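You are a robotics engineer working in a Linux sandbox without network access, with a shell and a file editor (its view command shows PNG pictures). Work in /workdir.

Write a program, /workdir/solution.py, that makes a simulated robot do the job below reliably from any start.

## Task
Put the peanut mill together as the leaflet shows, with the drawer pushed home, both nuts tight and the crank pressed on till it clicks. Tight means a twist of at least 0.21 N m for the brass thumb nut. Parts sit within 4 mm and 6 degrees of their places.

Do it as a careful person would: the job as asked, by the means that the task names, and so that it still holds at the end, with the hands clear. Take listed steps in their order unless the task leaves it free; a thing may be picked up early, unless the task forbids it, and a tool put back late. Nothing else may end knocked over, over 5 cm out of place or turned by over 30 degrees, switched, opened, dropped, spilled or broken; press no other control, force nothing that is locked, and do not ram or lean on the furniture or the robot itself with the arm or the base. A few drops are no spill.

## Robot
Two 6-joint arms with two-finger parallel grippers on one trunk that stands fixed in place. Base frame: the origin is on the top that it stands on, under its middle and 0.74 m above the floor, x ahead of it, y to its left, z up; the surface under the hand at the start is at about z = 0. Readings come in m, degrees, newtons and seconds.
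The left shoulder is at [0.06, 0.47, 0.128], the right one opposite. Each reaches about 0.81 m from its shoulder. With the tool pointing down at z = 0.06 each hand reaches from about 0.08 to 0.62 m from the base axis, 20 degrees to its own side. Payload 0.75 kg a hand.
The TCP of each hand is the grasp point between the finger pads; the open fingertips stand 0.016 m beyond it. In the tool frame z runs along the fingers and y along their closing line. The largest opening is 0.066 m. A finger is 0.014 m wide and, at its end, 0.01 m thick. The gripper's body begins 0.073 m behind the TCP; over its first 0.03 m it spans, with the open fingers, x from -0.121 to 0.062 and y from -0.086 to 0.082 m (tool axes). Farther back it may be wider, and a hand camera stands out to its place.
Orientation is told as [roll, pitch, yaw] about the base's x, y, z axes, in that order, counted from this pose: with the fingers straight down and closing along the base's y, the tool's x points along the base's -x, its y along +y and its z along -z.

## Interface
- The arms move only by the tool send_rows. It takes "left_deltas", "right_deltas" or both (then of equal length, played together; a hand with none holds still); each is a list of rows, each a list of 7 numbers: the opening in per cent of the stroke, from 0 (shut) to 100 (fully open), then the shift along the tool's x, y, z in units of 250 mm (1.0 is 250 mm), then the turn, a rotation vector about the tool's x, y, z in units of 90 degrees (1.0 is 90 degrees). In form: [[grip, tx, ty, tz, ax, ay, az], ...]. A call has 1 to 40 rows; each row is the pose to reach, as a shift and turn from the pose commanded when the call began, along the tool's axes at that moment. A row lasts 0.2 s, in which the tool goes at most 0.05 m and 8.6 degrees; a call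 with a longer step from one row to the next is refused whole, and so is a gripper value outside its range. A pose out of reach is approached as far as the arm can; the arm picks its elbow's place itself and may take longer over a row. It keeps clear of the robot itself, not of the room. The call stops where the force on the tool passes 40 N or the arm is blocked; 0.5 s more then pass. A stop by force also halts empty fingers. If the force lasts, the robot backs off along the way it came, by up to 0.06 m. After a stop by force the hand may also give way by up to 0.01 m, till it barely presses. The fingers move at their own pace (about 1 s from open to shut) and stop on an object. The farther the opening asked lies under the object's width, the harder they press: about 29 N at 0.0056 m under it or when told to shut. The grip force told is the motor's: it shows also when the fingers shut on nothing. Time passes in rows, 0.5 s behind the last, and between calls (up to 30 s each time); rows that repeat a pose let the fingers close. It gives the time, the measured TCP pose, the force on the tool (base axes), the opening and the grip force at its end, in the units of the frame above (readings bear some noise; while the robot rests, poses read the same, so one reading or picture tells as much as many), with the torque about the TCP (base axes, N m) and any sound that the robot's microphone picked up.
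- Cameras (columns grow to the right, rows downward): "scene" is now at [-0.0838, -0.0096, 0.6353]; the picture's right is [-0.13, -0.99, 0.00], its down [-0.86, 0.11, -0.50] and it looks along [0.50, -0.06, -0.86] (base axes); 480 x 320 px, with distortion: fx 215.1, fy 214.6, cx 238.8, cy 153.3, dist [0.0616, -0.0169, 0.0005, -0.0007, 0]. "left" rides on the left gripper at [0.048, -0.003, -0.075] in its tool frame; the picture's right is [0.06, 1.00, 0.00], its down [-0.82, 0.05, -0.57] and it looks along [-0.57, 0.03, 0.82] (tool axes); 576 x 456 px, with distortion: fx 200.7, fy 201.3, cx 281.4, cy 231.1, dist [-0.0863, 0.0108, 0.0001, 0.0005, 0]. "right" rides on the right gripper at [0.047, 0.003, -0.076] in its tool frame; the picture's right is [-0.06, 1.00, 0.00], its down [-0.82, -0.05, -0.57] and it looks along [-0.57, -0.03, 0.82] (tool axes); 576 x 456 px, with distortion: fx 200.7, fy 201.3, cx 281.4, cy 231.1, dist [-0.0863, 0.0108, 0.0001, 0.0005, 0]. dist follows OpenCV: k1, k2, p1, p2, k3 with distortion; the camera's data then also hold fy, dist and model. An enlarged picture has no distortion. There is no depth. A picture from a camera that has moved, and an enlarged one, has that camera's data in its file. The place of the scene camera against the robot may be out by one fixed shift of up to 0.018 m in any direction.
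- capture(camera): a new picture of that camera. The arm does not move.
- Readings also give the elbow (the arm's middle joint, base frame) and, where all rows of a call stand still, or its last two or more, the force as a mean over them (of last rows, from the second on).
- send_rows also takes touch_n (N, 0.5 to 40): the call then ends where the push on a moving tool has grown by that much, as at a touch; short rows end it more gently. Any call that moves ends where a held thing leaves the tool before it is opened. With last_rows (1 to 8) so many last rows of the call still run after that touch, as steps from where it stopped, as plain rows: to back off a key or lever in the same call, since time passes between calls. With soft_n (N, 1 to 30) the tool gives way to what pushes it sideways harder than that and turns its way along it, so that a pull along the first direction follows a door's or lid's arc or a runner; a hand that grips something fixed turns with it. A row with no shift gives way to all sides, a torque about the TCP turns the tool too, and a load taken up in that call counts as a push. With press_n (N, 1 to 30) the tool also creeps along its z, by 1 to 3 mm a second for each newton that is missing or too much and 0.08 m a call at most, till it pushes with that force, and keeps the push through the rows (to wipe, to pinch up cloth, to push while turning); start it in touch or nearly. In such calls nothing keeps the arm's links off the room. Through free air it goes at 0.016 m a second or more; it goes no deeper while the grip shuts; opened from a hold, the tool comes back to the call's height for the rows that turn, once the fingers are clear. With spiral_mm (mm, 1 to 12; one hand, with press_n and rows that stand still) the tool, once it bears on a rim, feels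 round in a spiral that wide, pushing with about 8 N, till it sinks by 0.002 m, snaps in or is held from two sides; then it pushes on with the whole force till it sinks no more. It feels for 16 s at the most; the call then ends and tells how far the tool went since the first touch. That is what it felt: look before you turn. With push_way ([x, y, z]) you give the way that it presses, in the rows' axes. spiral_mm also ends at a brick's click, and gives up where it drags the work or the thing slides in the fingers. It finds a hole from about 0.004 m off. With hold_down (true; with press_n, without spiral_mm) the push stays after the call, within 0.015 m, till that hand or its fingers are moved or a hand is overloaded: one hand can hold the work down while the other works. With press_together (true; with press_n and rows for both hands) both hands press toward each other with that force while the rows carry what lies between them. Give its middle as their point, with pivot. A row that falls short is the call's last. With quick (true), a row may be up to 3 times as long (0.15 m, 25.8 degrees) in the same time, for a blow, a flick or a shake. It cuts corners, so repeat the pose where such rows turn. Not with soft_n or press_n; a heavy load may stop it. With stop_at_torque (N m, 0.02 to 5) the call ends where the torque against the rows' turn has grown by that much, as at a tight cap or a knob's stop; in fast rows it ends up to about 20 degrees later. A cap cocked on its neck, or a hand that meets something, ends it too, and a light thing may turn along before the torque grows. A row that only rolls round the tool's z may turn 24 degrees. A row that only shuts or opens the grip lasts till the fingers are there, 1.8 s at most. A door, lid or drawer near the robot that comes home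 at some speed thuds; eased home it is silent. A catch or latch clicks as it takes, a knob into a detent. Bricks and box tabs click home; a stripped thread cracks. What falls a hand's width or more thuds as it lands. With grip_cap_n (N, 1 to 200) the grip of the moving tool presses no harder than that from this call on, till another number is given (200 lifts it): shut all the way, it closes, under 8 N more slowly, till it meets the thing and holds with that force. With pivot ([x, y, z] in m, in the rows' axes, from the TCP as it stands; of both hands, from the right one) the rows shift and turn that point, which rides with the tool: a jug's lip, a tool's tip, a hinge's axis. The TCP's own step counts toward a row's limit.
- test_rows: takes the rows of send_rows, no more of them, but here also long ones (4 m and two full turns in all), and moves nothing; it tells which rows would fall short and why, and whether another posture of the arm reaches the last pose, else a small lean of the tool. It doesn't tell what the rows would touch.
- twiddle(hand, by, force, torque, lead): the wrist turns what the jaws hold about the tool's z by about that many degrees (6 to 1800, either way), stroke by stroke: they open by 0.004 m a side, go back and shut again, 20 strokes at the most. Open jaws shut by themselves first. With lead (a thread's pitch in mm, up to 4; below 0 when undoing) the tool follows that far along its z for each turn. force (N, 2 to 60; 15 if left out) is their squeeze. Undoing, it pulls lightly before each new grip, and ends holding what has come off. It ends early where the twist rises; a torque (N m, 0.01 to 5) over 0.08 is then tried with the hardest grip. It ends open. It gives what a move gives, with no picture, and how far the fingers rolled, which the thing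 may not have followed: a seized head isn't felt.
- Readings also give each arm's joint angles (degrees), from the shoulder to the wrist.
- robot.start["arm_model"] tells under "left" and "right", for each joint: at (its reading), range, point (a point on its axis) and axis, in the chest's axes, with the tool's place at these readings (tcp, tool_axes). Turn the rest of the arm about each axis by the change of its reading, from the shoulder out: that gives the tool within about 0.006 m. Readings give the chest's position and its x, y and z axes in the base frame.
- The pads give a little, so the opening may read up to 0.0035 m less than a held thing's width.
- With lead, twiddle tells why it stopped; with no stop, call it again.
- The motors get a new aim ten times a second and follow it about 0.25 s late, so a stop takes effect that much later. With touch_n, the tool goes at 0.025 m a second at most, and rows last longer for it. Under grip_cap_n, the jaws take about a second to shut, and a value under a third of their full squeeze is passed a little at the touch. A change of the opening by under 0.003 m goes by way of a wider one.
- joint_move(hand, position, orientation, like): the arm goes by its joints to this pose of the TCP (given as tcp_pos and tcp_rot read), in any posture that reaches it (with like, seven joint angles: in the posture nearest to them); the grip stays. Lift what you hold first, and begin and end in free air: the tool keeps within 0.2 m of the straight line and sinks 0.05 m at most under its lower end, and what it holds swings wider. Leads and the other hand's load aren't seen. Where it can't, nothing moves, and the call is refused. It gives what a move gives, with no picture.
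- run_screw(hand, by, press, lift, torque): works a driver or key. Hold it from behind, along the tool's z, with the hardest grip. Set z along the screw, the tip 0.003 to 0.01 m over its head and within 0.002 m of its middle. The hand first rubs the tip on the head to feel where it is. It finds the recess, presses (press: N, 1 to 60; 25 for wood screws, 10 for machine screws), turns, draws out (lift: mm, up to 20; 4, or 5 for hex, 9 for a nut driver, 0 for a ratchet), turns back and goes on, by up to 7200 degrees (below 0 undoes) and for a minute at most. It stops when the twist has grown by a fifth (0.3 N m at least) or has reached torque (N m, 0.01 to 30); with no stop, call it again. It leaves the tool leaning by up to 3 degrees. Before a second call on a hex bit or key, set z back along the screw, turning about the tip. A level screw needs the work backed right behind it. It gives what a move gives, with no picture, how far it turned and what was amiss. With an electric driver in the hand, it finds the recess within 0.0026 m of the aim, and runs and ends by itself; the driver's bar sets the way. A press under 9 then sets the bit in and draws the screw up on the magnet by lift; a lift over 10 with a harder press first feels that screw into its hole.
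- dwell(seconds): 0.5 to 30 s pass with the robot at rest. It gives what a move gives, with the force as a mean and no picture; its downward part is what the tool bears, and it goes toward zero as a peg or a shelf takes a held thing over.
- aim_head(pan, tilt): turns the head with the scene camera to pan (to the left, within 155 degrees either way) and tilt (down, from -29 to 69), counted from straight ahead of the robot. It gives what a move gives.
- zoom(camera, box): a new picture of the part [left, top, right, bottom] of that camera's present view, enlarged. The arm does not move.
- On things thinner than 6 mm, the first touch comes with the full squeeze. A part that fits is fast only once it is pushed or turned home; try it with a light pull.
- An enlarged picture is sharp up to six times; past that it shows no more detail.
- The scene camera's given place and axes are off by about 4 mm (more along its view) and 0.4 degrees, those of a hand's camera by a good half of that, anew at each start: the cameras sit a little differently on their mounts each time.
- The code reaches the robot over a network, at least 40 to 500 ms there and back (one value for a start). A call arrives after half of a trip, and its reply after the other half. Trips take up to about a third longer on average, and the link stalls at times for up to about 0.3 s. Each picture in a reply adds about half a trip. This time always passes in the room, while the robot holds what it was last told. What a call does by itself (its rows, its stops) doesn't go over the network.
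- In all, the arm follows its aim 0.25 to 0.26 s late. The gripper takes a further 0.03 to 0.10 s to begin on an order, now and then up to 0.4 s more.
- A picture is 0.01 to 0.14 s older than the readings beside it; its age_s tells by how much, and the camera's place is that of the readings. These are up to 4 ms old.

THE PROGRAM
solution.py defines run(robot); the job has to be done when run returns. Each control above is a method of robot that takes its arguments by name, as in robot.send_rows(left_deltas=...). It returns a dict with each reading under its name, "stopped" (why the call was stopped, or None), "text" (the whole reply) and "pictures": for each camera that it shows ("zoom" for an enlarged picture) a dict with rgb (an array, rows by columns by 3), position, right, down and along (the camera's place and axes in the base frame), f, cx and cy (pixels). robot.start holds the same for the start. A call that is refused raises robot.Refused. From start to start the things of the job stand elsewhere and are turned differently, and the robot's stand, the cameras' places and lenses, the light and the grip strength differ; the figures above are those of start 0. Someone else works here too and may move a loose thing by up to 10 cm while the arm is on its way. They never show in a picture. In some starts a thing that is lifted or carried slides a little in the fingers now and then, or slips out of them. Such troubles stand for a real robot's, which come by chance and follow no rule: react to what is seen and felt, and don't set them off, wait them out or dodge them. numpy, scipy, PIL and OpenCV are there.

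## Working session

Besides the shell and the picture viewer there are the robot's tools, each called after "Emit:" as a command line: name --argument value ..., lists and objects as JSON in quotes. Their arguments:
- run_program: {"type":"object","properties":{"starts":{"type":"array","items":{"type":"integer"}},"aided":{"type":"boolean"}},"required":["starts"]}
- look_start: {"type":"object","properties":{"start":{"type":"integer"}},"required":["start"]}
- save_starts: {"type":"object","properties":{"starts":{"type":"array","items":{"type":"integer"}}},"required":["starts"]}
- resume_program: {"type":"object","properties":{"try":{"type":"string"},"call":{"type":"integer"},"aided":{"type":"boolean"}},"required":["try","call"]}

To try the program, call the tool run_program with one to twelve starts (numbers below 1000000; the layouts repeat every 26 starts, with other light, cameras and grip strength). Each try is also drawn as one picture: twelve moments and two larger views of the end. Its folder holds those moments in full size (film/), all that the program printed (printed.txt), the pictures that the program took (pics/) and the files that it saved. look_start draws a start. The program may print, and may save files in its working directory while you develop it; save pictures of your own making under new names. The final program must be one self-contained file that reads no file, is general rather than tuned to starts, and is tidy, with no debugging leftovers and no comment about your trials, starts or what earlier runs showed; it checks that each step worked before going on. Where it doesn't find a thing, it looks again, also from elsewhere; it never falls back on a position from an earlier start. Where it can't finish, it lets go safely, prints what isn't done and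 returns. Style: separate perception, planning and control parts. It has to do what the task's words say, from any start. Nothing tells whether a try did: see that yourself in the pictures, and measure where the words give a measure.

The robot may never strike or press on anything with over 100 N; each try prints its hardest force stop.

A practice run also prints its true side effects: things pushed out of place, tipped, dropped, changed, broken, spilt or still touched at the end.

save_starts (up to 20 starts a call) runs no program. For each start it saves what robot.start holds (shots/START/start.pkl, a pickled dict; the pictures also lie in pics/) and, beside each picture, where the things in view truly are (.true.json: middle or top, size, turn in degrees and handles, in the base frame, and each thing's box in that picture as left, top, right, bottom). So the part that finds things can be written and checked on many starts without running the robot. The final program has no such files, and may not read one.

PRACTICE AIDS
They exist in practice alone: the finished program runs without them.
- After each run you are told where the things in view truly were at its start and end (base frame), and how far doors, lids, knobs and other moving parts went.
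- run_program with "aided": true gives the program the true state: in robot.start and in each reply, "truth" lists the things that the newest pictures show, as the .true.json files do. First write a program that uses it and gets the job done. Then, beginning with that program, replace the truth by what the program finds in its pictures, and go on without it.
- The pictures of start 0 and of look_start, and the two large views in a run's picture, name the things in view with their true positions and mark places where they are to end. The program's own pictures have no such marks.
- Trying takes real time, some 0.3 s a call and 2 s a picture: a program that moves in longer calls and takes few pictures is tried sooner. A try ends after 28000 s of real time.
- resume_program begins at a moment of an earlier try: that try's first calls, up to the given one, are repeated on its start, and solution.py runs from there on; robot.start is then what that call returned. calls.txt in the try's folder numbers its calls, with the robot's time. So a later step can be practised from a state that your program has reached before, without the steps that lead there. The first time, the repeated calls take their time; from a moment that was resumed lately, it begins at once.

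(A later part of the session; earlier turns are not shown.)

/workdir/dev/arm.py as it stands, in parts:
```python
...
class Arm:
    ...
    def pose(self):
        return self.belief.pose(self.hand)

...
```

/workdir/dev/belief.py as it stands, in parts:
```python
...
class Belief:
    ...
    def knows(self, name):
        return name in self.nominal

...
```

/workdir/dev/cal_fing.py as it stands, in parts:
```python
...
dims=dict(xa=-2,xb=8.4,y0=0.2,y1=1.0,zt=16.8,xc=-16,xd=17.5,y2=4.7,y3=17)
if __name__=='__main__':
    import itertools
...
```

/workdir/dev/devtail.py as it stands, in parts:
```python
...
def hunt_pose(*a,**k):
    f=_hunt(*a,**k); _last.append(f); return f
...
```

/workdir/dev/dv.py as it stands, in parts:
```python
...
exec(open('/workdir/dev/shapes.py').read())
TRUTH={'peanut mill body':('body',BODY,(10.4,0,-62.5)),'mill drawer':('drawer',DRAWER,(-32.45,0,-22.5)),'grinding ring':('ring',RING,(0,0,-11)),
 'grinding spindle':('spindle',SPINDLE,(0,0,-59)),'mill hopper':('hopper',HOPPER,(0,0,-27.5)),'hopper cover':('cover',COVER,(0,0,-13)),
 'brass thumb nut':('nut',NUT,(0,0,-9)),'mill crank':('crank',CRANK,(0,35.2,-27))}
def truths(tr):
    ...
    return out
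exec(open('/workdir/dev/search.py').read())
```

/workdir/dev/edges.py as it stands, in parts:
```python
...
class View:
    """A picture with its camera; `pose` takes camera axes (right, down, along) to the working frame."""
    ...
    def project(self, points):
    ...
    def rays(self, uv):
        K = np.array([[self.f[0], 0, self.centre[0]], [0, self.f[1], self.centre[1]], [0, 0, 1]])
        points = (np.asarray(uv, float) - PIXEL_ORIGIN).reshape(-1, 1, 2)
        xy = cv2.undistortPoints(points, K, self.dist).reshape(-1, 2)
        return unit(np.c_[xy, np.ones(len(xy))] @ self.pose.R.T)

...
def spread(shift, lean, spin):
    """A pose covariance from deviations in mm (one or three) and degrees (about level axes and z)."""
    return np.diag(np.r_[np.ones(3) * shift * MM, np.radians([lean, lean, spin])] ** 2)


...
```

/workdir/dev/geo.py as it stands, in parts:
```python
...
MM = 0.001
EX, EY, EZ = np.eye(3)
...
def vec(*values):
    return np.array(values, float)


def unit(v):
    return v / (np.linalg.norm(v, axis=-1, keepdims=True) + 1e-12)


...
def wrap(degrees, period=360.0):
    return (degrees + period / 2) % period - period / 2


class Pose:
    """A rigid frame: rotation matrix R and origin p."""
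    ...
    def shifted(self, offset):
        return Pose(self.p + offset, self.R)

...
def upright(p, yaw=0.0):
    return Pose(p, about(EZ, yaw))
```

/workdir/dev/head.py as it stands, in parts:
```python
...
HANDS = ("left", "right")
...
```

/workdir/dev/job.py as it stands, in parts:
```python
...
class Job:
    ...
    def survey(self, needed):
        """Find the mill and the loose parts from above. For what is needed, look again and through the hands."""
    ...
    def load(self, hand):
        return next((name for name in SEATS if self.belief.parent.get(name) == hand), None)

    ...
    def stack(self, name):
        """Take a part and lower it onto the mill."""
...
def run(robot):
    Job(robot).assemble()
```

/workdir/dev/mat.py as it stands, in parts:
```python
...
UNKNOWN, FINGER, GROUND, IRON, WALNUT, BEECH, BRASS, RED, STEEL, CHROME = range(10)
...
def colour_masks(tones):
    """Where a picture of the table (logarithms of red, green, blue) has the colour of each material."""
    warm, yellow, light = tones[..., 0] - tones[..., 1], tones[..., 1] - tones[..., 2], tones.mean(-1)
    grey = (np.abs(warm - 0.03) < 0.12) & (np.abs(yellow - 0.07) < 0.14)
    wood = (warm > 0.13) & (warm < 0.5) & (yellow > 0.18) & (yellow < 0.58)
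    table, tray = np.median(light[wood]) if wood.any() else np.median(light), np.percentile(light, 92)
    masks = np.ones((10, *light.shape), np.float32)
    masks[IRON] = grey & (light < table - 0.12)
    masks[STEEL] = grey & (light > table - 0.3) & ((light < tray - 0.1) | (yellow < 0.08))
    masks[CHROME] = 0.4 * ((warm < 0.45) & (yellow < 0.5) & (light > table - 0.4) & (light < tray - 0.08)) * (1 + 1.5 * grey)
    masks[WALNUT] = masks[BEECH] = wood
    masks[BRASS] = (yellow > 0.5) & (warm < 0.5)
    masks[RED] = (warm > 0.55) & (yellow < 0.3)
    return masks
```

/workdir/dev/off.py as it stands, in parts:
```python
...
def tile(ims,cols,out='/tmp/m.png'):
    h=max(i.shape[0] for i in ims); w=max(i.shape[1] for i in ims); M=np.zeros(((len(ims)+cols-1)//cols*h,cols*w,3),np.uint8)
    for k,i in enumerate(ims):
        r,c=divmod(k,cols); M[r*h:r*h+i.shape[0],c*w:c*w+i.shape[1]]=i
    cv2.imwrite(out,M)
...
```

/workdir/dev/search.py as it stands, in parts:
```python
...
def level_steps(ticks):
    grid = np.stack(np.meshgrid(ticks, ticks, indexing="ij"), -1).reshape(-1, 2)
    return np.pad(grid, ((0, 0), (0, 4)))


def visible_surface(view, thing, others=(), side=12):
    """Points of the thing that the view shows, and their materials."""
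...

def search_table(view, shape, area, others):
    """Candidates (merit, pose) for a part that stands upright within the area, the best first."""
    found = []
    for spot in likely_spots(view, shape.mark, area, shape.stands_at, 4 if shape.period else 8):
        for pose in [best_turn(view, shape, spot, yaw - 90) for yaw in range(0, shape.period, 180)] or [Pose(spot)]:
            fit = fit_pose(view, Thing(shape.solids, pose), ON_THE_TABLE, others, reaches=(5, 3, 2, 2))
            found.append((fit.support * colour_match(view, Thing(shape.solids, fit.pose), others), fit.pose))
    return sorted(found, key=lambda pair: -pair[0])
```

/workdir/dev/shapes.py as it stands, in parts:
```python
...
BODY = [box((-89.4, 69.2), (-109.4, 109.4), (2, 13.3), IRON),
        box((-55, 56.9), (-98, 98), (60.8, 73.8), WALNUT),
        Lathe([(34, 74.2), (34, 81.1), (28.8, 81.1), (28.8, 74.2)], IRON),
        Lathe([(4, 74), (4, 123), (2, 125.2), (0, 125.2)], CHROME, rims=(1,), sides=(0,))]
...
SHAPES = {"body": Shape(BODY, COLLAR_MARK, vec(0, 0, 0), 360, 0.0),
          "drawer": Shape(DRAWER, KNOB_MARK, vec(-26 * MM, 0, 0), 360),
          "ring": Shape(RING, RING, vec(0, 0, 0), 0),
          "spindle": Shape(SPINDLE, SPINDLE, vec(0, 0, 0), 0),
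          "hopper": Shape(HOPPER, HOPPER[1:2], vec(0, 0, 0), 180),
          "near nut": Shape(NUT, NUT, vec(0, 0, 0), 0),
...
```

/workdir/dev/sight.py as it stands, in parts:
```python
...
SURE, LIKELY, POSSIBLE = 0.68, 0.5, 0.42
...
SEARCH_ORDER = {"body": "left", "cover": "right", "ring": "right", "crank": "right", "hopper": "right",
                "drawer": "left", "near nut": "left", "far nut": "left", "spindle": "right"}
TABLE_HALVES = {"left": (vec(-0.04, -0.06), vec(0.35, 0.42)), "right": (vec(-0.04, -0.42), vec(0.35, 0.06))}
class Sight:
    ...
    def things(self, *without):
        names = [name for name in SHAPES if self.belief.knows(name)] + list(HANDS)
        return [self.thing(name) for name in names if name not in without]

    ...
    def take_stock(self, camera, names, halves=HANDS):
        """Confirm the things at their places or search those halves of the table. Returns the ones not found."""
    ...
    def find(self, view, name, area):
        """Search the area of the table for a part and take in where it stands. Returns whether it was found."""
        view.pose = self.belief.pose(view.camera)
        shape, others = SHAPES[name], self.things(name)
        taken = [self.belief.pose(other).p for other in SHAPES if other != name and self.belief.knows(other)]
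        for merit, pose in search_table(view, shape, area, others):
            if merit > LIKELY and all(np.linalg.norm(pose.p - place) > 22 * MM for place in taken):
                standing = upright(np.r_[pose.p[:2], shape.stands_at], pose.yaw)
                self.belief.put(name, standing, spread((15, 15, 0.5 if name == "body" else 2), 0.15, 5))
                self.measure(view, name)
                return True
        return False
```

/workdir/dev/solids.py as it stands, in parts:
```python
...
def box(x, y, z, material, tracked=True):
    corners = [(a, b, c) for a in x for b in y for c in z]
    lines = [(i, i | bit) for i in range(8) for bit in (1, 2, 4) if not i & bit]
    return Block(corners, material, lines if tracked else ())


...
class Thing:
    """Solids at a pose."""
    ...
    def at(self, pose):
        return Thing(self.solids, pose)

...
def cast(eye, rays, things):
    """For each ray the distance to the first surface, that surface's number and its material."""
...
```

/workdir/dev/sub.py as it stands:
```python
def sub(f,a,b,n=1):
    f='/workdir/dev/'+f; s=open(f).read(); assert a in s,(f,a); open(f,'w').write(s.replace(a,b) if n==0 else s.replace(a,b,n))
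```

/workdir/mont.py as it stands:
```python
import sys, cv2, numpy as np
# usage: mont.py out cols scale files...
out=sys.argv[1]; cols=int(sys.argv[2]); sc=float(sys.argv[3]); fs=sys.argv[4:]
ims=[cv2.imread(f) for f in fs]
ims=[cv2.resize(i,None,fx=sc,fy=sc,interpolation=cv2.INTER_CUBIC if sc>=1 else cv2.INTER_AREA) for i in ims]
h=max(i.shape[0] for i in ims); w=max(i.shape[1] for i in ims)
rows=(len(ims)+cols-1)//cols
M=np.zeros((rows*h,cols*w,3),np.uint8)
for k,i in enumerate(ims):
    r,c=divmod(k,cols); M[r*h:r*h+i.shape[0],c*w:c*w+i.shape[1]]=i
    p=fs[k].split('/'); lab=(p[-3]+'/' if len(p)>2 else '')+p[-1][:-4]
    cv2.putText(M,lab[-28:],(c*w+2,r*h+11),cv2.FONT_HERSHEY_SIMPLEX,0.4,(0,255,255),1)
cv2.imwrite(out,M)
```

```bash
cd /workdir; for d in runs/029_*; do echo "$d: $(grep -a '!!!' $d/log.txt | sed 's/ [0-9]*s\] !!! trouble in [a-z_]* ://; s/stopped in row.*): //' | cut -c1-60 | uniq | head -9 | tr '\n' ';')"; done; ./lg 029_start5 12 34 150 | grep -av "body OK" | head -30
```

```text
runs/029_start10: [263 the right arm was stopped: the held thing left the tool;
runs/029_start11: 
runs/029_start2: 
runs/029_start26: 
runs/029_start27: 
runs/029_start29: 
runs/029_start30: 
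runs/029_start32: [26 the left arm was stopped: the held thing left the tool; ;[90 the ring is not where it was;[102 the ring is not where it was;[114 the ring is not where it was;[126 the ring is not where it was;[138 the ring is not where it was;[154 the ring is not where it was;[166 the ring is not where it was;
runs/029_start5: [36 there is no free way for the left hand;[44 the drawer is not where it was;[48 the drawer is not where it was;[52 the drawer is not where it was;[56 the drawer is not where it was;[60 the drawer is not where it was;[64 the drawer is not where it was;
runs/029_start7: 
runs/029_start8: 
runs/029_start9: 
[12 55s] see left drawer OK 0.83/343 moved [-0.1 -0.2 0.1] [-0.1 0 -0.1] in mill [-41.9 243.4 3.2] [0 0.1 -5.2]
[13 58s] move l 29.9 to [153 315 43] err [0.8 -0.8 -0.6] [-0.1 -0.2 0] F [0 -1 3] gap 29.9
[14 60s] grip l 0 gap 3.5 force 21.3
[15 62s] move l 30.0 to [153 314 71] err [-1.2 2.5 -0.1] [0 0.6 -0.2] F [-1 0 -4] gap 3.4 [-43.2 246.2 33.3] [0.1 0.6 -5.4]
[16 70s] move l 291.9 to [82 60 191] err [-2.8 -1.1 -4.6] [1.1 -0.1 -0.6] F [-2 6 -2] gap 3.4 [-168.2 0.1 171.6] [1.2 39.7 -0.2]
[17 72s] move l 73.0 to [82 60 114] err [1.9 -0.1 -0.9] [-0.2 0 0.5] F [1 -1 2] gap 3.4 [-162.9 -0.8 98.8] [-0.3 40 0.4]
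[18 72s] see left drawer OK 0.76/293 moved [0.2 -0.7 -0.4] [0.5 -0.6 0.6] in mill [-162.5 -1.9 98.9] [-0.3 39.5 1]
[19 72s] see scene drawer OK 0.83/317 moved [1 0.8 -0.3] [0 0.2 -0.1] in mill [-161.6 -1.6 98.4] [-0.3 39.6 1]
[20 81s] move l 19.4 to [83 61 93] err [0.1 -0.2 -0.5] [0.1 -0.3 0.4] F [0 0 2] gap 3.4 [-164.5 -0.6 78.8] [-0.1 39.7 0.4]
[21 81s] see left drawer OK 0.78/294 moved [0 0 -0] [0 0 0] in mill [-164.2 -1 78.6] [-0.3 39.7 0.4]
[22 81s] see scene drawer OK 0.79/315 moved [-0.3 0.2 0] [0.1 0 -0.1] in mill [-164.4 -0.6 78.6] [-0.2 39.7 0.3]
[23 87s] move l 5.8 to [88 62 93] err [0.4 0.7 0.1] [0.1 0.3 -0.1] F [-2 5 -2] gap 3.4 [-158.6 0.7 79.8] [0.1 40.3 -0]
[24 91s] move l T 9.4 to [92 62 85] err [0 0.8 -0.1] [0.1 0.1 -0.1] F [2 -6 -2] gap 3.4 [-151.3 0.9 61.6] [0.1 27.4 -0.1]
[25 94s] move l T 5.8 to [93 62 79] err [0.2 0.8 0.2] [0.1 0 -0.2] F [1 -2 -1] gap 3.4 [-147.7 1 52.3] [0.2 21.5 -0.2]
[26 94s] see left drawer OK 0.72/270 moved [0 0 -0] [0 0 -0] in mill [-147.2 0.6 52.6] [0 21.5 -0.2]
[27 94s] see scene drawer OK 0.88/212 moved [-0.2 0 0] [0 0 -0] in mill [-147.4 0.7 52.7] [0 21.5 -0.2]
[28 105s] move l T 22.5 to [101 64 58] err [0.5 0.2 -0.7] [0.3 -0.2 0.1] F [1 -2 0] gap 3.4 [-128.4 0.2 20] [0.3 2.1 0.1]
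[29 107s] move l T 12.2 to [113 66 55] err [1.2 1.5 -0.2] [0.3 -0.3 0.1] F [-1 -5 -2] gap 3.4 [-113.3 1.4 16.7] [0.2 -0.3 0.1]
[30 110s] move l T 11.6 to [126 67 55] err [-1.4 0.8 -1.1] [0.1 -0.3 -0] F [0 -5 -2] gap 3.4 [-103.1 1 15.9] [0.1 -0.3 -0]
[31 110s] see left drawer OK 0.69/240 moved [0 0 -0] [0 0 -0] in mill [-103.1 0.9 16.7] [0 -0.3 0.1]
[32 110s] see scene drawer OK 0.78/160 moved [0.1 0 0] [0 0 0] in mill [-103 0.9 16.8] [0 -0.2 0.1]
[33 117s] move l T 3.3 to [125 67 52] err [-0.2 0.7 0.4] [0.1 -0.2 -0.1] F [0 0 2] gap 3.4 [-103.2 0.8 14] [0.1 -0.2 -0.1]
[33 117s] --- release ['left', 'drawer', 'body']
[34 118s] grip l 19 gap 19.1 force 0.0
```

```bash
cd /workdir; ./lg 029_start32 25 60 130 | grep -av "body OK" | grep -av "see scene \(cover\|crank\|hopper\|near\|far\|spindle\)" | head -40
```

```text
[25 90s] move l 30.0 to [246 345 72] err [-1.3 -1.9 0.2] [-0.2 0.3 -0.5] F [0 0 -3] gap 0.1 [-55.2 244.8 33.7] [-0.3 0.3 12.9]
[26 93s] send_rows {} stopped in row 1 (left hand): the held thing left the tool; the commanded pose is now the measured one 
[26 93s] move l 287.3 to [108 113 178] err [136.4 229.3 -103.3] [-0.4 0.1 12.9] F [0 0 2] gap 0.1 [-54.6 243.8 35.5] [-0.5 0.1 12.
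[26 93s] !!! trouble in fit_drawer : the left arm was stopped: stopped in row 1 (left hand): the held thing left the tool; the com
[26 93s] === checkpoint 26 recover ['drawer'] offsets [-0.9 0.3 -0.3 2.5 1.3 1.7] [0 0 0 0 0 0]
[27 93s] truth {'name': 'mill drawer', 'centre': [0.257, 0.313, 0.027], 'yaw': -83.0, 'tilt': 0, 'foot_top_z': [0.004, 0.049]}
[27 93s] truth {'name': 'drawer tray', 'centre': [0.23, 0.31, 0.007], 'yaw': -86.0, 'tilt': 0, 'foot_top_z': [0.0, 0.014]}
[28 95s] grip l 12 gap 12.0 force 0.0
[29 97s] move l 30.0 to [239 342 104] err [-1.5 -0.9 0.3] [-0.5 0.8 0.2] F [1 -1 -3] gap 12.0
[30 100s] move l 176.4 to [300 400 258] err [0.8 -1.7 -2.4] [0.1 0.2 0.2] F [-4 0 -3] gap 12.0
[31 101s] move l 15.7 to [300 400 240] err [0.1 1.2 0.8] [-0.1 0 -0.2] F [3 -2 1] gap 12.0
[31 101s] --- survey ['drawer']
[33 101s] see scene ring OK 0.65/27 moved [0 0 -0] [0 0 0] in mill [-19.6 -81.7 3.9] [0 0 9.1]
[36 130s] move l 208.8 to [200 220 268] err [0.2 1.2 0.8] [0.1 -0.3 -0] F [-1 3 -3] gap 12.0
[37 131s] move l 18.8 to [200 220 250] err [-0.7 -1.4 0] [0 0 -0.2] F [2 -2 2] gap 12.0
[38 131s] see left drawer OK 0.91/311 moved [0 0 -0.9] [0 0 0] in mill [-59 245.7 3.2] [0 0 16.1]
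[39 143s] move l 208.1 to [300 400 258] err [-0.8 -0.4 -0.2] [-0.3 0.1 -0.2] F [-3 0 -3] gap 12.0
[40 144s] move l 17.8 to [300 400 240] err [1.1 0 -0.2] [0.1 -0.2 -0] F [3 0 2] gap 12.0
[40 144s] === checkpoint 40 fit_drawer ['drawer'] offsets [-0.8 0.2 -0.4 2.5 1.4 1.7] [0 0 0 0 0 0]
[40 144s] --- grip ['left', 'drawer']
[41 149s] move l 158.6 to [229 345 110] err [-0.4 0.2 -0.7] [0.2 -0.2 -0.1] F [0 0 3] gap 30.1
[42 150s] move l 17.3 to [229 345 92] err [1.7 0.6 0.2] [-0.1 0 0.2] F [1 0 2] gap 30.1
[43 150s] see left drawer OK 0.87/354 moved [0.2 -0.4 0.8] [-0.1 -0.1 -0.1] in mill [-59.4 245.7 3.4] [0 0 16.1]
[44 154s] move l 19.6 to [233 345 72] err [1.1 -0.5 0.9] [0.2 -0.1 0.1] F [0 -1 1] gap 30.1
[45 154s] see left drawer OK 0.80/345 moved [0 -0.3 0.1] [0 -0.1 -0] in mill [-59.5 245.5 3.4] [0 0 16.1]
[46 158s] move l 31.1 to [239 346 43] err [-0.7 -0.9 0.2] [0 0 -0.2] F [0 -1 3] gap 30.1
[47 159s] grip l 0 gap 3.2 force 26.1
[48 161s] move l 30.0 to [239 345 73] err [0.7 0.2 0] [0 0.4 0.2] F [0 -1 -5] gap 3.2 [-58.9 245.8 33.6] [-0.1 0.4 16.3]
[49 168s] move l 286.7 to [109 113 178] err [0.3 0 -2.4] [0.4 -0.6 0.1] F [0 5 -2] gap 3.2 [-161.2 0.4 135.7] [0.4 -0.5 0.1]
[50 171s] move l 99.0 to [109 113 76] err [1.4 0.9 0.2] [-0.1 0 -0.1] F [-1 0 1] gap 3.2 [-160.9 1.1 37.4] [-0.1 0 -0.1]
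[51 171s] see left drawer OK 0.73/291 moved [0.2 0.1 -0] [0.4 -0.3 0] in mill [-159.9 2.1 37.6] [0.4 -0.2 0.1]
[52 171s] see scene drawer OK 0.93/354 moved [0.7 0.7 -0.6] [0.1 -0.1 -0] in mill [-159.4 2.7 37.2] [0.5 -0.3 0]
[53 178s] move l 20.7 to [108 113 56] err [-0.5 -0.3 -0.4] [0.2 -0.5 0.1] F [0 -1 2] gap 3.2 [-162.1 -0.3 16.5] [0.3 -0.4 0.1]
[54 178s] see left drawer OK 0.75/291 moved [0 0 0] [0 0 -0] in mill [-162 -0.4 17.1] [0.2 -0.4 0.2]
[55 178s] see scene drawer OK 0.94/362 moved [0 0 -0.2] [0 0 -0] in mill [-162 -0.3 17] [0.2 -0.4 0.2]
[56 182s] move l 6.4 to [114 112 56] err [-0.9 2.2 -2.2] [0.5 0.1 0.1] F [-1 4 -1] gap 3.2 [-157.2 2.3 14.8] [0.5 0.1 0.1]
[57 184s] move l 3.2 to [114 112 56] err [-0.2 -1.1 1.7] [-0.3 0 0.1] F [0 0 -4] gap 3.2 [-156 -1.4 19.1] [-0.3 0 0.1]
[58 185s] move l 2.0 to [114 112 56] err [0 -0.3 0.7] [-0.3 0.1 -0] F [-1 0 1] gap 3.2 [-156 -0.5 18.1] [-0.3 0.1 -0]
[59 187s] move l T 12.0 to [126 110 56] err [-0.5 -0.7 0.9] [0 0.3 0] F [-1 6 0] gap 3.2 [-144.5 -0.7 18.3] [0 0.3 0]
[60 189s] move l T 4.5 to [129 109 56] err [-0.4 -0.2 0.9] [-0.2 0.2 -0] F [0 5 1] gap 3.2 [-140.5 -0.5 18.3] [-0.2 0.1 -0]
```

```bash
cd /workdir; ./lg 029_start32 0 12 120 | grep -a "see\|---" | head -16;  ./lg 029_start32 31 36 110 | grep -a "see\|---" | head -30; ./lg 029_start5 35 45 150 | grep -a "left\|move" | head; python3 - <<'E'
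import glob,subprocess
f=sorted(glob.glob('runs/029_start32/pics/*zoom.png')); g=sorted(glob.glob('runs/029_start32/v*.jpg'))
print(f[:4],g[:8])
subprocess.run(['python3','mont.py','/tmp/m.png','2','1.4',f[0],f[1],'runs/029_start32/pics/000_scene.png'])
E
```

```text
[0 0s] --- survey ['drawer']
[2 0s] see scene body OK 0.93/979 moved [-0.4 -0.1 4.2] [-0.1 -0.1 -0]
[2 0s] see scene cover OK 0.98/227 moved [-0.1 0.1 -0.1] [0 0 -0] in mill [-67 -262.2 3.9] [0 0 9.3]
[2 0s] see scene ring OK 0.79/31 moved [-3.1 6 -0] [0 0 0] in mill [-19.7 -81.6 3.9] [0 0 9.3]
[2 0s] see scene crank OK 0.85/103 moved [-29.9 6 -0.4] [0 0.1 -1.4] in mill [-38.7 -101.9 3.7] [0 0 89.6]
[2 0s] see scene near nut OK 0.96/52 moved [0 0 -0] [0 0 0] in mill [-145.2 257.6 4.1] [0 0 9.3]
[2 0s] see scene far nut OK 0.91/53 moved [-0.3 -0.4 0] [0 0 0] in mill [-130.2 194.9 4.1] [0 0 9.3]
[2 0s] see scene spindle OK 0.81/105 moved [0.2 -0.2 -0] [0 0 0] in mill [-42.3 -380 3.9] [0 0 9.3]
[11 51s] see left drawer OK 0.82/319 moved [0 -0.1 1.1] [-0.1 -0.5 -0] in mill [-46.1 245.9 4.1] [0 0 11.5]
[31 101s] --- survey ['drawer']
[33 101s] see scene body OK 0.92/917 moved [0.1 0 -0] [0 0 -0]
[33 101s] see scene cover FAIL 0.00/0 moved [0 0 0] [0 0 0] in mill [-67.2 -262.3 4.1] [0 0 9.1]
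[33 101s] see scene cover OK 0.98/224 moved [0 0 -0] [0 0 -0] in mill [-67.2 -262.3 4] [0 0 9.1]
[33 101s] see scene ring OK 0.65/27 moved [0 0 -0] [0 0 0] in mill [-19.6 -81.7 3.9] [0 0 9.1]
[33 101s] see scene crank OK 0.84/104 moved [-0.2 0 -0] [0 0 0] in mill [-39 -101.9 3.6] [0 0.1 89.6]
[33 101s] see scene near nut OK 0.93/50 moved [0 -0.1 -0] [0 0 0] in mill [-145 257.8 3.8] [0 0 9.1]
[33 101s] see scene far nut OK 0.94/53 moved [0 0 -0] [0 0 -0] in mill [-130 195.1 3.8] [0 0 9.1]
[33 101s] see scene spindle FAIL 0.00/0 moved [0 0 0] [0 0 -0] in mill [-42.6 -380.1 4.1] [0 0 9.1]
[33 101s] see scene spindle OK 0.86/105 moved [0 0 0] [0 0 0] in mill [-42.6 -380.1 4.1] [0 0 9.1]
[35 121s] move l 50.0 to [115 66 101] err [-0.3 1.1 -0.1] [0.3 -0.2 0] F [0 0 -3] gap 19.1
[35 121s] === checkpoint 35 push_drawer_home ['left', 'drawer'] offsets [-1.1 -0.1 0 2.9 2 -0.2] [0 0 0 0 0 0]
[36 121s] see left drawer OK 0.76/276 moved [0 -0.1 -0.8] [-0.1 0.2 -0.1] in mill [-103.3 0.6 13.5] [0 0 -0.2]
[36 121s] !!! trouble in push_drawer_home : there is no free way for the left hand
[36 121s] !!! trouble in fit_drawer : there is no free way for the left hand
[39 144s] move l 30.0 to [107 65 135] err [0 -0.5 -0.4] [0.1 0.1 -0.2] F [1 0 -3] gap 31.2
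[40 150s] move l 405.8 to [300 400 258] err [-0.9 2.4 -1.7] [-1.8 0.3 0] F [-3 1 -3] gap 31.2
[41 152s] move l 16.5 to [300 400 240] err [0.5 -0.4 2.4] [0.3 -0.2 -0.4] F [1 1 2] gap 31.2
[43 152s] see scene body OK 0.84/801 moved [0 0 0] [0 0 0]
[43 152s] see scene cover FAIL 0.00/0 moved [0 0 -0] [0 0 -0] in mill [-87.5 -228.3 3.9] [0 0.1 -8.3]
['runs/029_start32/pics/001_zoom.png', 'runs/029_start32/pics/002_zoom.png', 'runs/029_start32/pics/009_zoom.png', 'runs/029_start32/pics/010_zoom.png'] ['runs/029_start32/v001.jpg', 'runs/029_start32/v002.jpg', 'runs/029_start32/v011.jpg', 'runs/029_start32/v016.jpg', 'runs/029_start32/v019.jpg', 'runs/029_start32/v021.jpg', 'runs/029_start32/v032.jpg', 'runs/029_start32/v033.jpg']
```

View /tmp/m.png

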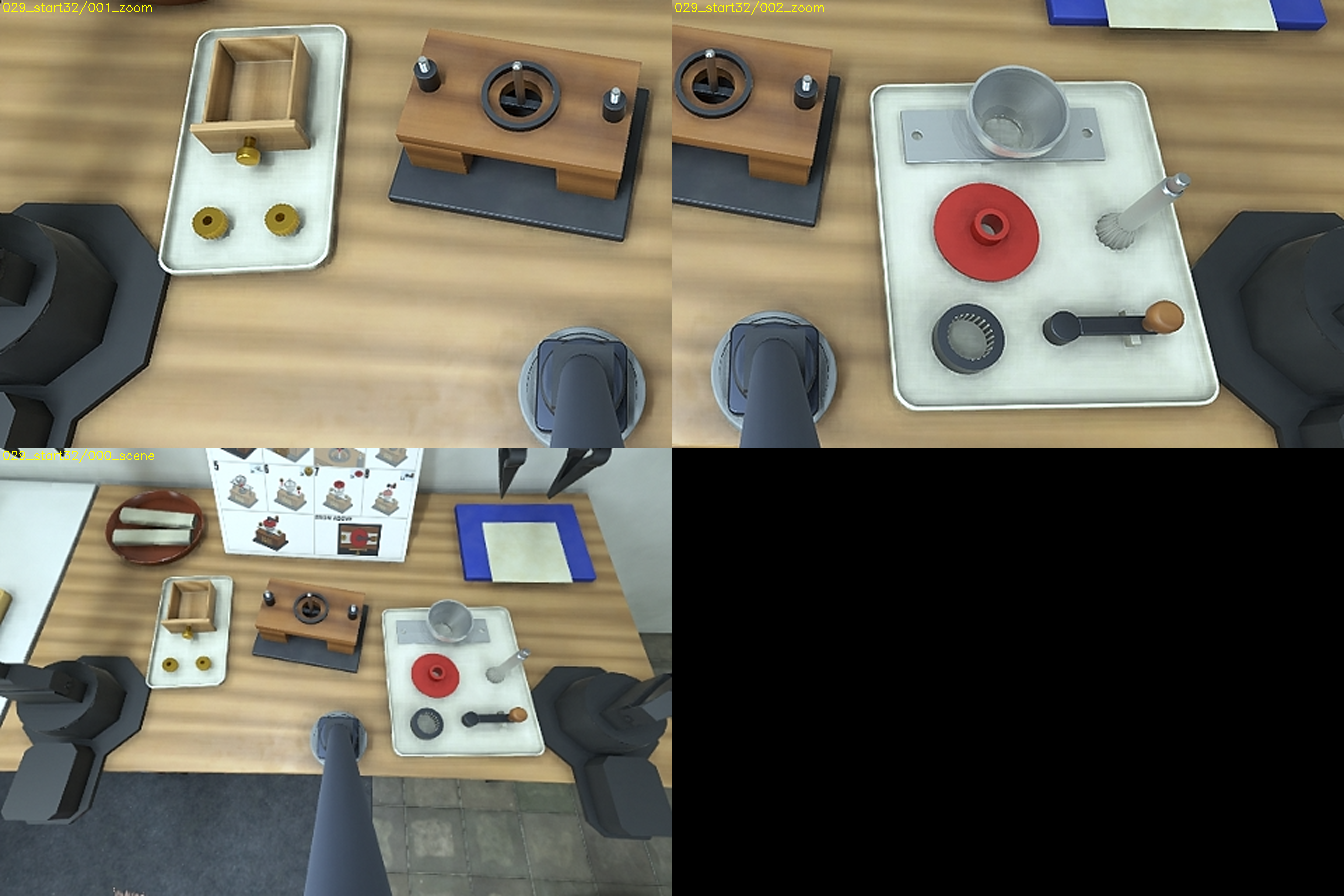

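Emit:
save_starts --starts '[26,27,28,29,30,31,32,33,34,35,36,37,38,52,53,54,55,56,57,58]'

```text
shots/26: start.pkl, pics/000_scene.true.json, pics/000_right.true.json, pics/000_left.true.json
shots/27: start.pkl, pics/000_scene.true.json, pics/000_right.true.json, pics/000_left.true.json
shots/28: start.pkl, pics/000_scene.true.json, pics/000_right.true.json, pics/000_left.true.json
shots/29: start.pkl, pics/000_scene.true.json, pics/000_right.true.json, pics/000_left.true.json
shots/30: start.pkl, pics/000_scene.true.json, pics/000_right.true.json, pics/000_left.true.json
shots/31: start.pkl, pics/000_scene.true.json, pics/000_right.true.json, pics/000_left.true.json
shots/32: start.pkl, pics/000_scene.true.json, pics/000_right.true.json, pics/000_left.true.json
shots/33: start.pkl, pics/000_scene.true.json, pics/000_right.true.json, pics/000_left.true.json
shots/34: start.pkl, pics/000_scene.true.json, pics/000_right.true.json, pics/000_left.true.json
shots/35: start.pkl, pics/000_scene.true.json, pics/000_right.true.json, pics/000_left.true.json
shots/36: start.pkl, pics/000_scene.true.json, pics/000_right.true.json, pics/000_left.true.json
shots/37: start.pkl, pics/000_scene.true.json, pics/000_right.true.json, pics/000_left.true.json
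shots/38: start.pkl, pics/000_scene.true.json, pics/000_right.true.json, pics/000_left.true.json
shots/52: start.pkl, pics/000_scene.true.json, pics/000_right.true.json, pics/000_left.true.json
shots/53: start.pkl, pics/000_scene.true.json, pics/000_right.true.json, pics/000_left.true.json
shots/54: start.pkl, pics/000_scene.true.json, pics/000_right.true.json, pics/000_left.true.json
shots/55: start.pkl, pics/000_scene.true.json, pics/000_right.true.json, pics/000_left.true.json
shots/56: start.pkl, pics/000_scene.true.json, pics/000_right.true.json, pics/000_left.true.json
shots/57: start.pkl, pics/000_scene.true.json, pics/000_right.true.json, pics/000_left.true.json
shots/58: start.pkl, pics/000_scene.true.json, pics/000_right.true.json, pics/000_left.true.json
```

Emit:
save_starts --starts '[59,60,61,62,63,64,78,79,80,81,82,83,84,85,86,87,88,89,90,104]'

```text
shots/59: start.pkl, pics/000_scene.true.json, pics/000_right.true.json, pics/000_left.true.json
shots/60: start.pkl, pics/000_scene.true.json, pics/000_right.true.json, pics/000_left.true.json
shots/61: start.pkl, pics/000_scene.true.json, pics/000_right.true.json, pics/000_left.true.json
shots/62: start.pkl, pics/000_scene.true.json, pics/000_right.true.json, pics/000_left.true.json
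shots/63: start.pkl, pics/000_scene.true.json, pics/000_right.true.json, pics/000_left.true.json
shots/64: start.pkl, pics/000_scene.true.json, pics/000_right.true.json, pics/000_left.true.json
shots/78: start.pkl, pics/000_scene.true.json, pics/000_right.true.json, pics/000_left.true.json
shots/79: start.pkl, pics/000_scene.true.json, pics/000_right.true.json, pics/000_left.true.json
shots/80: start.pkl, pics/000_scene.true.json, pics/000_right.true.json, pics/000_left.true.json
shots/81: start.pkl, pics/000_scene.true.json, pics/000_right.true.json, pics/000_left.true.json
shots/82: start.pkl, pics/000_scene.true.json, pics/000_right.true.json, pics/000_left.true.json
shots/83: start.pkl, pics/000_scene.true.json, pics/000_right.true.json, pics/000_left.true.json
shots/84: start.pkl, pics/000_scene.true.json, pics/000_right.true.json, pics/000_left.true.json
shots/85: start.pkl, pics/000_scene.true.json, pics/000_right.true.json, pics/000_left.true.json
shots/86: start.pkl, pics/000_scene.true.json, pics/000_right.true.json, pics/000_left.true.json
shots/87: start.pkl, pics/000_scene.true.json, pics/000_right.true.json, pics/000_left.true.json
shots/88: start.pkl, pics/000_scene.true.json, pics/000_right.true.json, pics/000_left.true.json
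shots/89: start.pkl, pics/000_scene.true.json, pics/000_right.true.json, pics/000_left.true.json
shots/90: start.pkl, pics/000_scene.true.json, pics/000_right.true.json, pics/000_left.true.json
shots/104: start.pkl, pics/000_scene.true.json, pics/000_right.true.json, pics/000_left.true.json
```

Emit:
save_starts --starts '[105,106,107,108,109,110,111,112,113,114,115,116,130,131,132,133,134,135,136,137]'

```text
shots/105: start.pkl, pics/000_scene.true.json, pics/000_right.true.json, pics/000_left.true.json
shots/106: start.pkl, pics/000_scene.true.json, pics/000_right.true.json, pics/000_left.true.json
shots/107: start.pkl, pics/000_scene.true.json, pics/000_right.true.json, pics/000_left.true.json
shots/108: start.pkl, pics/000_scene.true.json, pics/000_right.true.json, pics/000_left.true.json
shots/109: start.pkl, pics/000_scene.true.json, pics/000_right.true.json, pics/000_left.true.json
shots/110: start.pkl, pics/000_scene.true.json, pics/000_right.true.json, pics/000_left.true.json
shots/111: start.pkl, pics/000_scene.true.json, pics/000_right.true.json, pics/000_left.true.json
shots/112: start.pkl, pics/000_scene.true.json, pics/000_right.true.json, pics/000_left.true.json
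shots/113: start.pkl, pics/000_scene.true.json, pics/000_right.true.json, pics/000_left.true.json
shots/114: start.pkl, pics/000_scene.true.json, pics/000_right.true.json, pics/000_left.true.json
shots/115: start.pkl, pics/000_scene.true.json, pics/000_right.true.json, pics/000_left.true.json
shots/116: start.pkl, pics/000_scene.true.json, pics/000_right.true.json, pics/000_left.true.json
shots/130: start.pkl, pics/000_scene.true.json, pics/000_right.true.json, pics/000_left.true.json
shots/131: start.pkl, pics/000_scene.true.json, pics/000_right.true.json, pics/000_left.true.json
shots/132: start.pkl, pics/000_scene.true.json, pics/000_right.true.json, pics/000_left.true.json
shots/133: start.pkl, pics/000_scene.true.json, pics/000_right.true.json, pics/000_left.true.json
shots/134: start.pkl, pics/000_scene.true.json, pics/000_right.true.json, pics/000_left.true.json
shots/135: start.pkl, pics/000_scene.true.json, pics/000_right.true.json, pics/000_left.true.json
shots/136: start.pkl, pics/000_scene.true.json, pics/000_right.true.json, pics/000_left.true.json
shots/137: start.pkl, pics/000_scene.true.json, pics/000_right.true.json, pics/000_left.true.json
```

```bash
cd /workdir; cat > /tmp/c.py <<'E'
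import sys; sys.path.insert(0,"/workdir/dev"); from off import *
TR={'peanut mill body':('body',(10.4,0,-62.5)),'mill drawer':('drawer',(-32.45,0,-22.5)),'grinding ring':('ring',(0,0,-11)),'grinding spindle':('spindle',(0,0,-59)),'mill hopper':('hopper',(0,0,-27.5)),'hopper cover':('cover',(0,0,-13)),'brass thumb nut':('near nut',(0,0,-9)),'mill crank':('crank',(0,35.2,-27))}
def truths(tr): return [(TR[t['name']][0],upright(t['centre'],t['yaw']+90)*Pose(vec(*TR[t['name']][1])*MM)) for t in tr if t['name'] in TR]
if __name__=='__main__':
    ims=[]
    for st in sorted(int(s) for s in os.listdir('shots')):
        ims.append(cv2.resize(cv2.imread(f'shots/{st}/pics/000_scene.png')[60:250,70:420],None,fx=.5,fy=.5,interpolation=cv2.INTER_AREA)); cv2.putText(ims[-1],str(st),(2,12),0,.4,(0,255,255))
    tile(ims,9)
E
python3 /tmp/c.py
```

```text
(no output)
```

View /tmp/m.png

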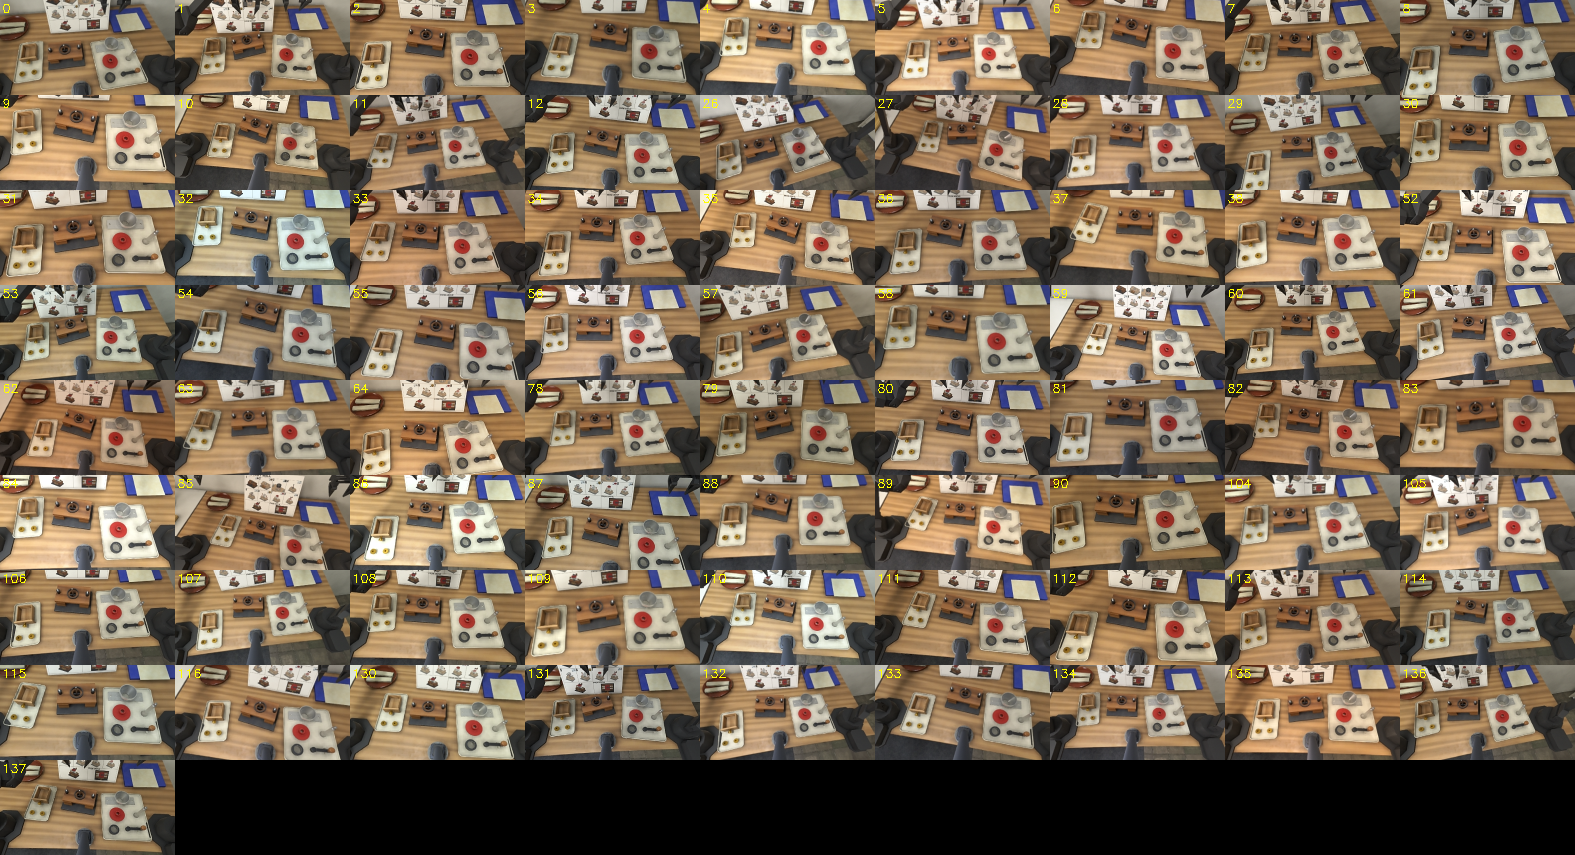

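```bash
cd /workdir; cat > dev/fake.py <<'E'
import sys; sys.path.insert(0,"/workdir/dev"); from off import *
TR={'peanut mill body':('body',(10.4,0,-62.5)),'mill drawer':('drawer',(-32.45,0,-22.5)),'grinding ring':('ring',(0,0,-11)),'grinding spindle':('spindle',(0,0,-59)),'mill hopper':('hopper',(0,0,-27.5)),'hopper cover':('cover',(0,0,-13)),'brass thumb nut':('near nut',(0,0,-9)),'mill crank':('crank',(0,35.2,-27))}
def truths(tr): return [(TR[t['name']][0],upright(t['centre'],t['yaw']+90)*Pose(vec(*TR[t['name']][1])*MM)) for t in tr if t['name'] in TR]
class Fake:
    Refused=KeyError
    def __init__(s,st):
        s.start=pickle.load(open(f'/workdir/shots/{st}/start.pkl','rb')); t=json.load(open(f'/workdir/shots/{st}/pics/000_scene.true.json'))
        s.truth=truths(t if isinstance(t,list) else t.get('things') or t.get('truth'))
    def zoom(s,camera,box):
        p=s.start['pictures'][camera]; v=View(p); k=v.size[0]/(box[2]-box[0]); W,H=v.size.astype(int)
        q={a:p[a] for a in ('position','right','down','along')}; q.update(f=v.f[0]*k,cx=(v.centre[0]-box[0])*k,cy=(v.centre[1]-box[1])*k,rgb=np.zeros((H,W,3),np.uint8))
        z=View(q); uv=np.stack(np.meshgrid(np.arange(W),np.arange(H)),-1).reshape(-1,2)
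        m=v.project(z.pose.p+z.rays(uv)).reshape(H,W,2).astype(np.float32)
        q['rgb']=cv2.remap(np.ascontiguousarray(v.rgb),m,None,cv2.INTER_CUBIC,borderMode=cv2.BORDER_REPLICATE); return dict(pictures=dict(zoom=q))
STARTS=sorted(int(s) for s in os.listdir('/workdir/shots'))
E
cat > /tmp/c.py <<'E'
from fake import *
S={}
for st in STARTS:
    R=Fake(st); job=Job(R); V={h:job.sight.survey('scene',TABLE_HALVES[h]) for h in HANDS}
    T=dict(R.truth); f=hunt_pose(V['left'],Thing(BODY,T['body']),spread(9,.3,.5),[]); sh=f.pose.p-T['body'].p
    for n,P in R.truth:
        v=V[SEARCH_ORDER[n]]; th=Thing(SHAPES[n].solids,P.shifted(sh)); th=th.at(hunt_pose(v,th,spread(3,.3,.5),[]).pose)
        tones=v.tones(1.0); pts,mat=visible_surface(v,th,side=26); c,r=np.clip(np.round(v.project(pts)),0,v.size-1).astype(int).T
        ch=lambda t: np.stack([t[...,0]-t[...,1],t[...,1]-t[...,2],t.mean(-1)],-1)
        A=ch(tones).reshape(-1,3); y=A[:,0]+A[:,1]; ref=np.median(A[(y>np.percentile(y,60))&(y<np.percentile(y,90))],0); w=np.median(A[A[:,2]-y*2>np.percentile(A[:,2]-y*2,95)],0)
        for m in np.unique(mat):
            if (mat==m).sum()>20: S.setdefault((n,m),[]).append(np.r_[np.percentile(ch(tones[r,c][mat==m]),[15,50,85],axis=0).T.ravel(),ref,w])
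pickle.dump(S,open('/tmp/S.pkl','wb'))
for k,v in S.items():
    v=np.array(v); med=v[:,[1,4,7]]
    print(k[0][:7],k[1],'raw',med.mean(0),med.std(0),'| wood',(med-v[:,9:12]).std(0),'| tray',(med-v[:,12:15]).std(0), '| lo/hi',(v[:,[0,3,6]]-med).mean(0),(v[:,[2,5,8]]-med).mean(0))
for n in ('body',),('ring',):
    v=np.array(S[(n[0],IRON)]); print('wood',v[:,9:12].mean(0),v[:,9:12].std(0),'tray',v[:,12:].mean(0),v[:,12:].std(0),(v[:,12:]-v[:,9:12]).std(0))
E
PYTHONPATH=dev python3 /tmp/c.py
```

```text
Traceback (most recent call last):
  File "/tmp/c.py", line 1, in <module>
    from fake import *
  File "/workdir/dev/fake.py", line 1, in <module>
    import sys; sys.path.insert(0,"/workdir/dev"); from off import *
                                                   ^^^^^^^^^^^^^^^^^
  File "/workdir/dev/off.py", line 4, in <module>
    for _m in MODS: exec(compile(open(f'/workdir/dev/{_m}.py').read(),_m,'exec'))
                    ~~~~^^^^^^^^^^^^^^^^^^^^^^^^^^^^^^^^^^^^^^^^^^^^^^^^^^^^^^^^^
  File "head", line 12, in <module>
    job.link.readings={**job.link.readings,**{h+'_finger_gap':g for h,g in s['gaps'].items()}}; vars(job).update(s['extra'])
    ^^^^^^
ModuleNotFoundError: No module named 'cv2'
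```

```bash
cd /workdir; sed -i '1s#.*#import sys; sys.path.insert(0,"/workdir/dev"); from fake import *#' /tmp/c.py; python3 /tmp/c.py
```

```text
body 3 raw [0.04 0.03 4.42] [0.03 0.03 0.09] | wood [0.01 0.01 0.03] | tray [0.01 0.02 0.07] | lo/hi [-0.03 -0.03 -0.23] [0.15 0.16 0.08]
body 4 raw [0.32 0.35 4.68] [0.03 0.03 0.09] | wood [0.   0.01 0.04] | tray [0.01 0.02 0.06] | lo/hi [-0.04 -0.08 -0.26] [0.02 0.06 0.15]
drawer 5 raw [0.24 0.34 4.7 ] [0.03 0.03 0.12] | wood [0.01 0.01 0.11] | tray [0.01 0.02 0.07] | lo/hi [-0.04 -0.06 -0.27] [0.04 0.07 0.2 ]
ring 3 raw [0.02 0.05 4.46] [0.04 0.03 0.09] | wood [0.01 0.01 0.03] | tray [0.01 0.02 0.05] | lo/hi [-0.01 -0.03 -0.11] [0.01 0.04 0.21]
spindle 9 raw [0.04 0.12 5.04] [0.03 0.03 0.08] | wood [0.01 0.01 0.03] | tray [0.01 0.02 0.04] | lo/hi [-0.01 -0.01 -0.13] [0.02 0.01 0.05]
hopper 8 raw [0.02 0.06 5.03] [0.03 0.03 0.08] | wood [0.01 0.01 0.03] | tray [0.01 0.02 0.04] | lo/hi [-0.01 -0.02 -0.21] [0.01 0.02 0.14]
cover 7 raw [0.96 0.12 4.54] [0.03 0.03 0.08] | wood [0.01 0.01 0.02] | tray [0.01 0.02 0.03] | lo/hi [-0.21 -0.01 -0.07] [0.03 0.02 0.08]
near nu 6 raw [0.21 0.7  4.72] [0.03 0.06 0.13] | wood [0.01 0.05 0.1 ] | tray [0.01 0.05 0.08] | lo/hi [-0.07 -0.3  -0.11] [0.03 0.15 0.17]
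crank 3 raw [0.02 0.05 4.27] [0.04 0.04 0.08] | wood [0.01 0.01 0.03] | tray [0.01 0.02 0.05] | lo/hi [-0.02 -0.04 -0.1 ] [0.02 0.05 0.27]
crank 4 raw [0.31 0.36 4.74] [0.03 0.04 0.08] | wood [0.01 0.02 0.03] | tray [0.01 0.02 0.04] | lo/hi [-0.08 -0.09 -0.19] [0.03 0.06 0.11]
drawer 6 raw [0.23 0.65 4.6 ] [0.05 0.06 0.13] | wood [0.01 0.05 0.03] | tray [0.01 0.04 0.06] | lo/hi [-0.05 -0.14 -0.32] [0.05 0.18 0.23]
wood [0.23 0.34 4.93] [0.03 0.03 0.09] tray [0.03 0.11 5.37] [0.03 0.03 0.1 ] [0.01 0.02 0.07]
wood [0.23 0.35 4.89] [0.03 0.03 0.08] tray [0.03 0.1  5.36] [0.03 0.03 0.09] [0.01 0.02 0.03]
```

```bash
cd /workdir/dev; python3 - <<'E'
from sub import sub
sub('mat.py','''    """Where a picture of the table (logarithms of red, green, blue) has the colour of each material."""
    warm, yellow, light = tones[..., 0] - tones[..., 1], tones[..., 1] - tones[..., 2], tones.mean(-1)
''','''    """Where a picture of the table (logarithms of red, green, blue) has the colour of each material.

    The table's wood, which is the warmest of the large areas, tells the colour cast and the brightness.
    """
    warm, yellow, light = tones[..., 0] - tones[..., 1], tones[..., 1] - tones[..., 2], tones.mean(-1)
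    low, high = np.percentile(warm + yellow, (60, 90))
    bare = (warm + yellow >= low) & (warm + yellow <= high)
    warm, yellow = warm + 0.23 - np.median(warm[bare]), yellow + 0.345 - np.median(yellow[bare])
''')
sub('mat.py','''    table, tray = np.median(light[wood]) if wood.any() else np.median(light), np.percentile(light, 92)''','''    table, tray = np.median(light[bare]), np.percentile(light, 92)''')
sub('sight.py','''        taken = [self.belief.pose(other).p for other in SHAPES if other != name and self.belief.knows(other)]
        for merit, pose in search_table(view, shape, area, others):
            if merit > LIKELY and all(np.linalg.norm(pose.p - place) > 22 * MM for place in taken):
''','''        for merit, pose in search_table(view, shape, area, others):
            if merit > LIKELY and not is_covered(pose.p, self.things(name, *HANDS)):
''')
sub('search.py','''def search_table(''','''def is_covered(spot, things):
    """Whether one of the things stands on that spot of the table."""
    around = spot + level_steps(vec(-8, 0, 8) * MM)[:, :3]
    return np.isfinite(cast(spot + EZ, unit(around - spot - EZ), things)[0]).any()


def search_table(''')
E
cat > /tmp/c2.py <<'E'
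import sys; sys.path.insert(0,"/workdir/dev"); from fake import *
import off
rec=[]; _s=off.search_table
def st_(v,shape,a,o):
    r=_s(v,shape,a,o); rec.append((shape,r)); return r
off.search_table=st_
for st in STARTS[int(sys.argv[1])::2]:
    R=Fake(st); job=Job(R); rec.clear(); miss=job.sight.take_stock('scene',list(SEARCH_ORDER)); out=[]
    for n in SEARCH_ORDER:
        T=[P for m,P in R.truth if m==n.replace('far','near')]
        r=next(r for s,r in rec if s is SHAPES[n])
        ok=lambda p: any(np.linalg.norm((p.p-P.p)[:2])<.025 and (not SHAPES[n].period or abs(wrap(p.yaw-P.yaw,SHAPES[n].period))<8) for P in T)
        good=max([m for m,p in r if ok(p)],default=0); bad=max([m for m,p in r if not ok(p)],default=0)
        out.append('%2.0f/%2.0f%s'%(good*100,bad*100,' ' if job.belief.knows(n) and ok(job.belief.pose(n)) else '!'))
    print('%3d'%st,*out,flush=True)
E
cd ..; (OMP_NUM_THREADS=1 timeout 570 python3 /tmp/c2.py 0 > /tmp/a0 & OMP_NUM_THREADS=1 timeout 570 python3 /tmp/c2.py 1 > /tmp/a1; wait); cat /tmp/a0 /tmp/a1 | wc -l; cat /tmp/a0 /tmp/a1 | grep '!' | head -20
```

```text
30
  4 47/37! 80/ 0  84/30  75/31  54/16  69/23  60/ 1  61/ 1  70/38 
 27 55/44  82/ 0  87/42  79/18  48/35! 61/22  52/ 1  51/ 2! 71/44 
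 54 73/59  86/ 0  86/31  83/32  73/28  67/25  58/ 1  59/ 1! 78/36 
 38 48/39! 53/ 0  88/30  74/43  58/18  69/27  70/10  72/11  69/38 
```

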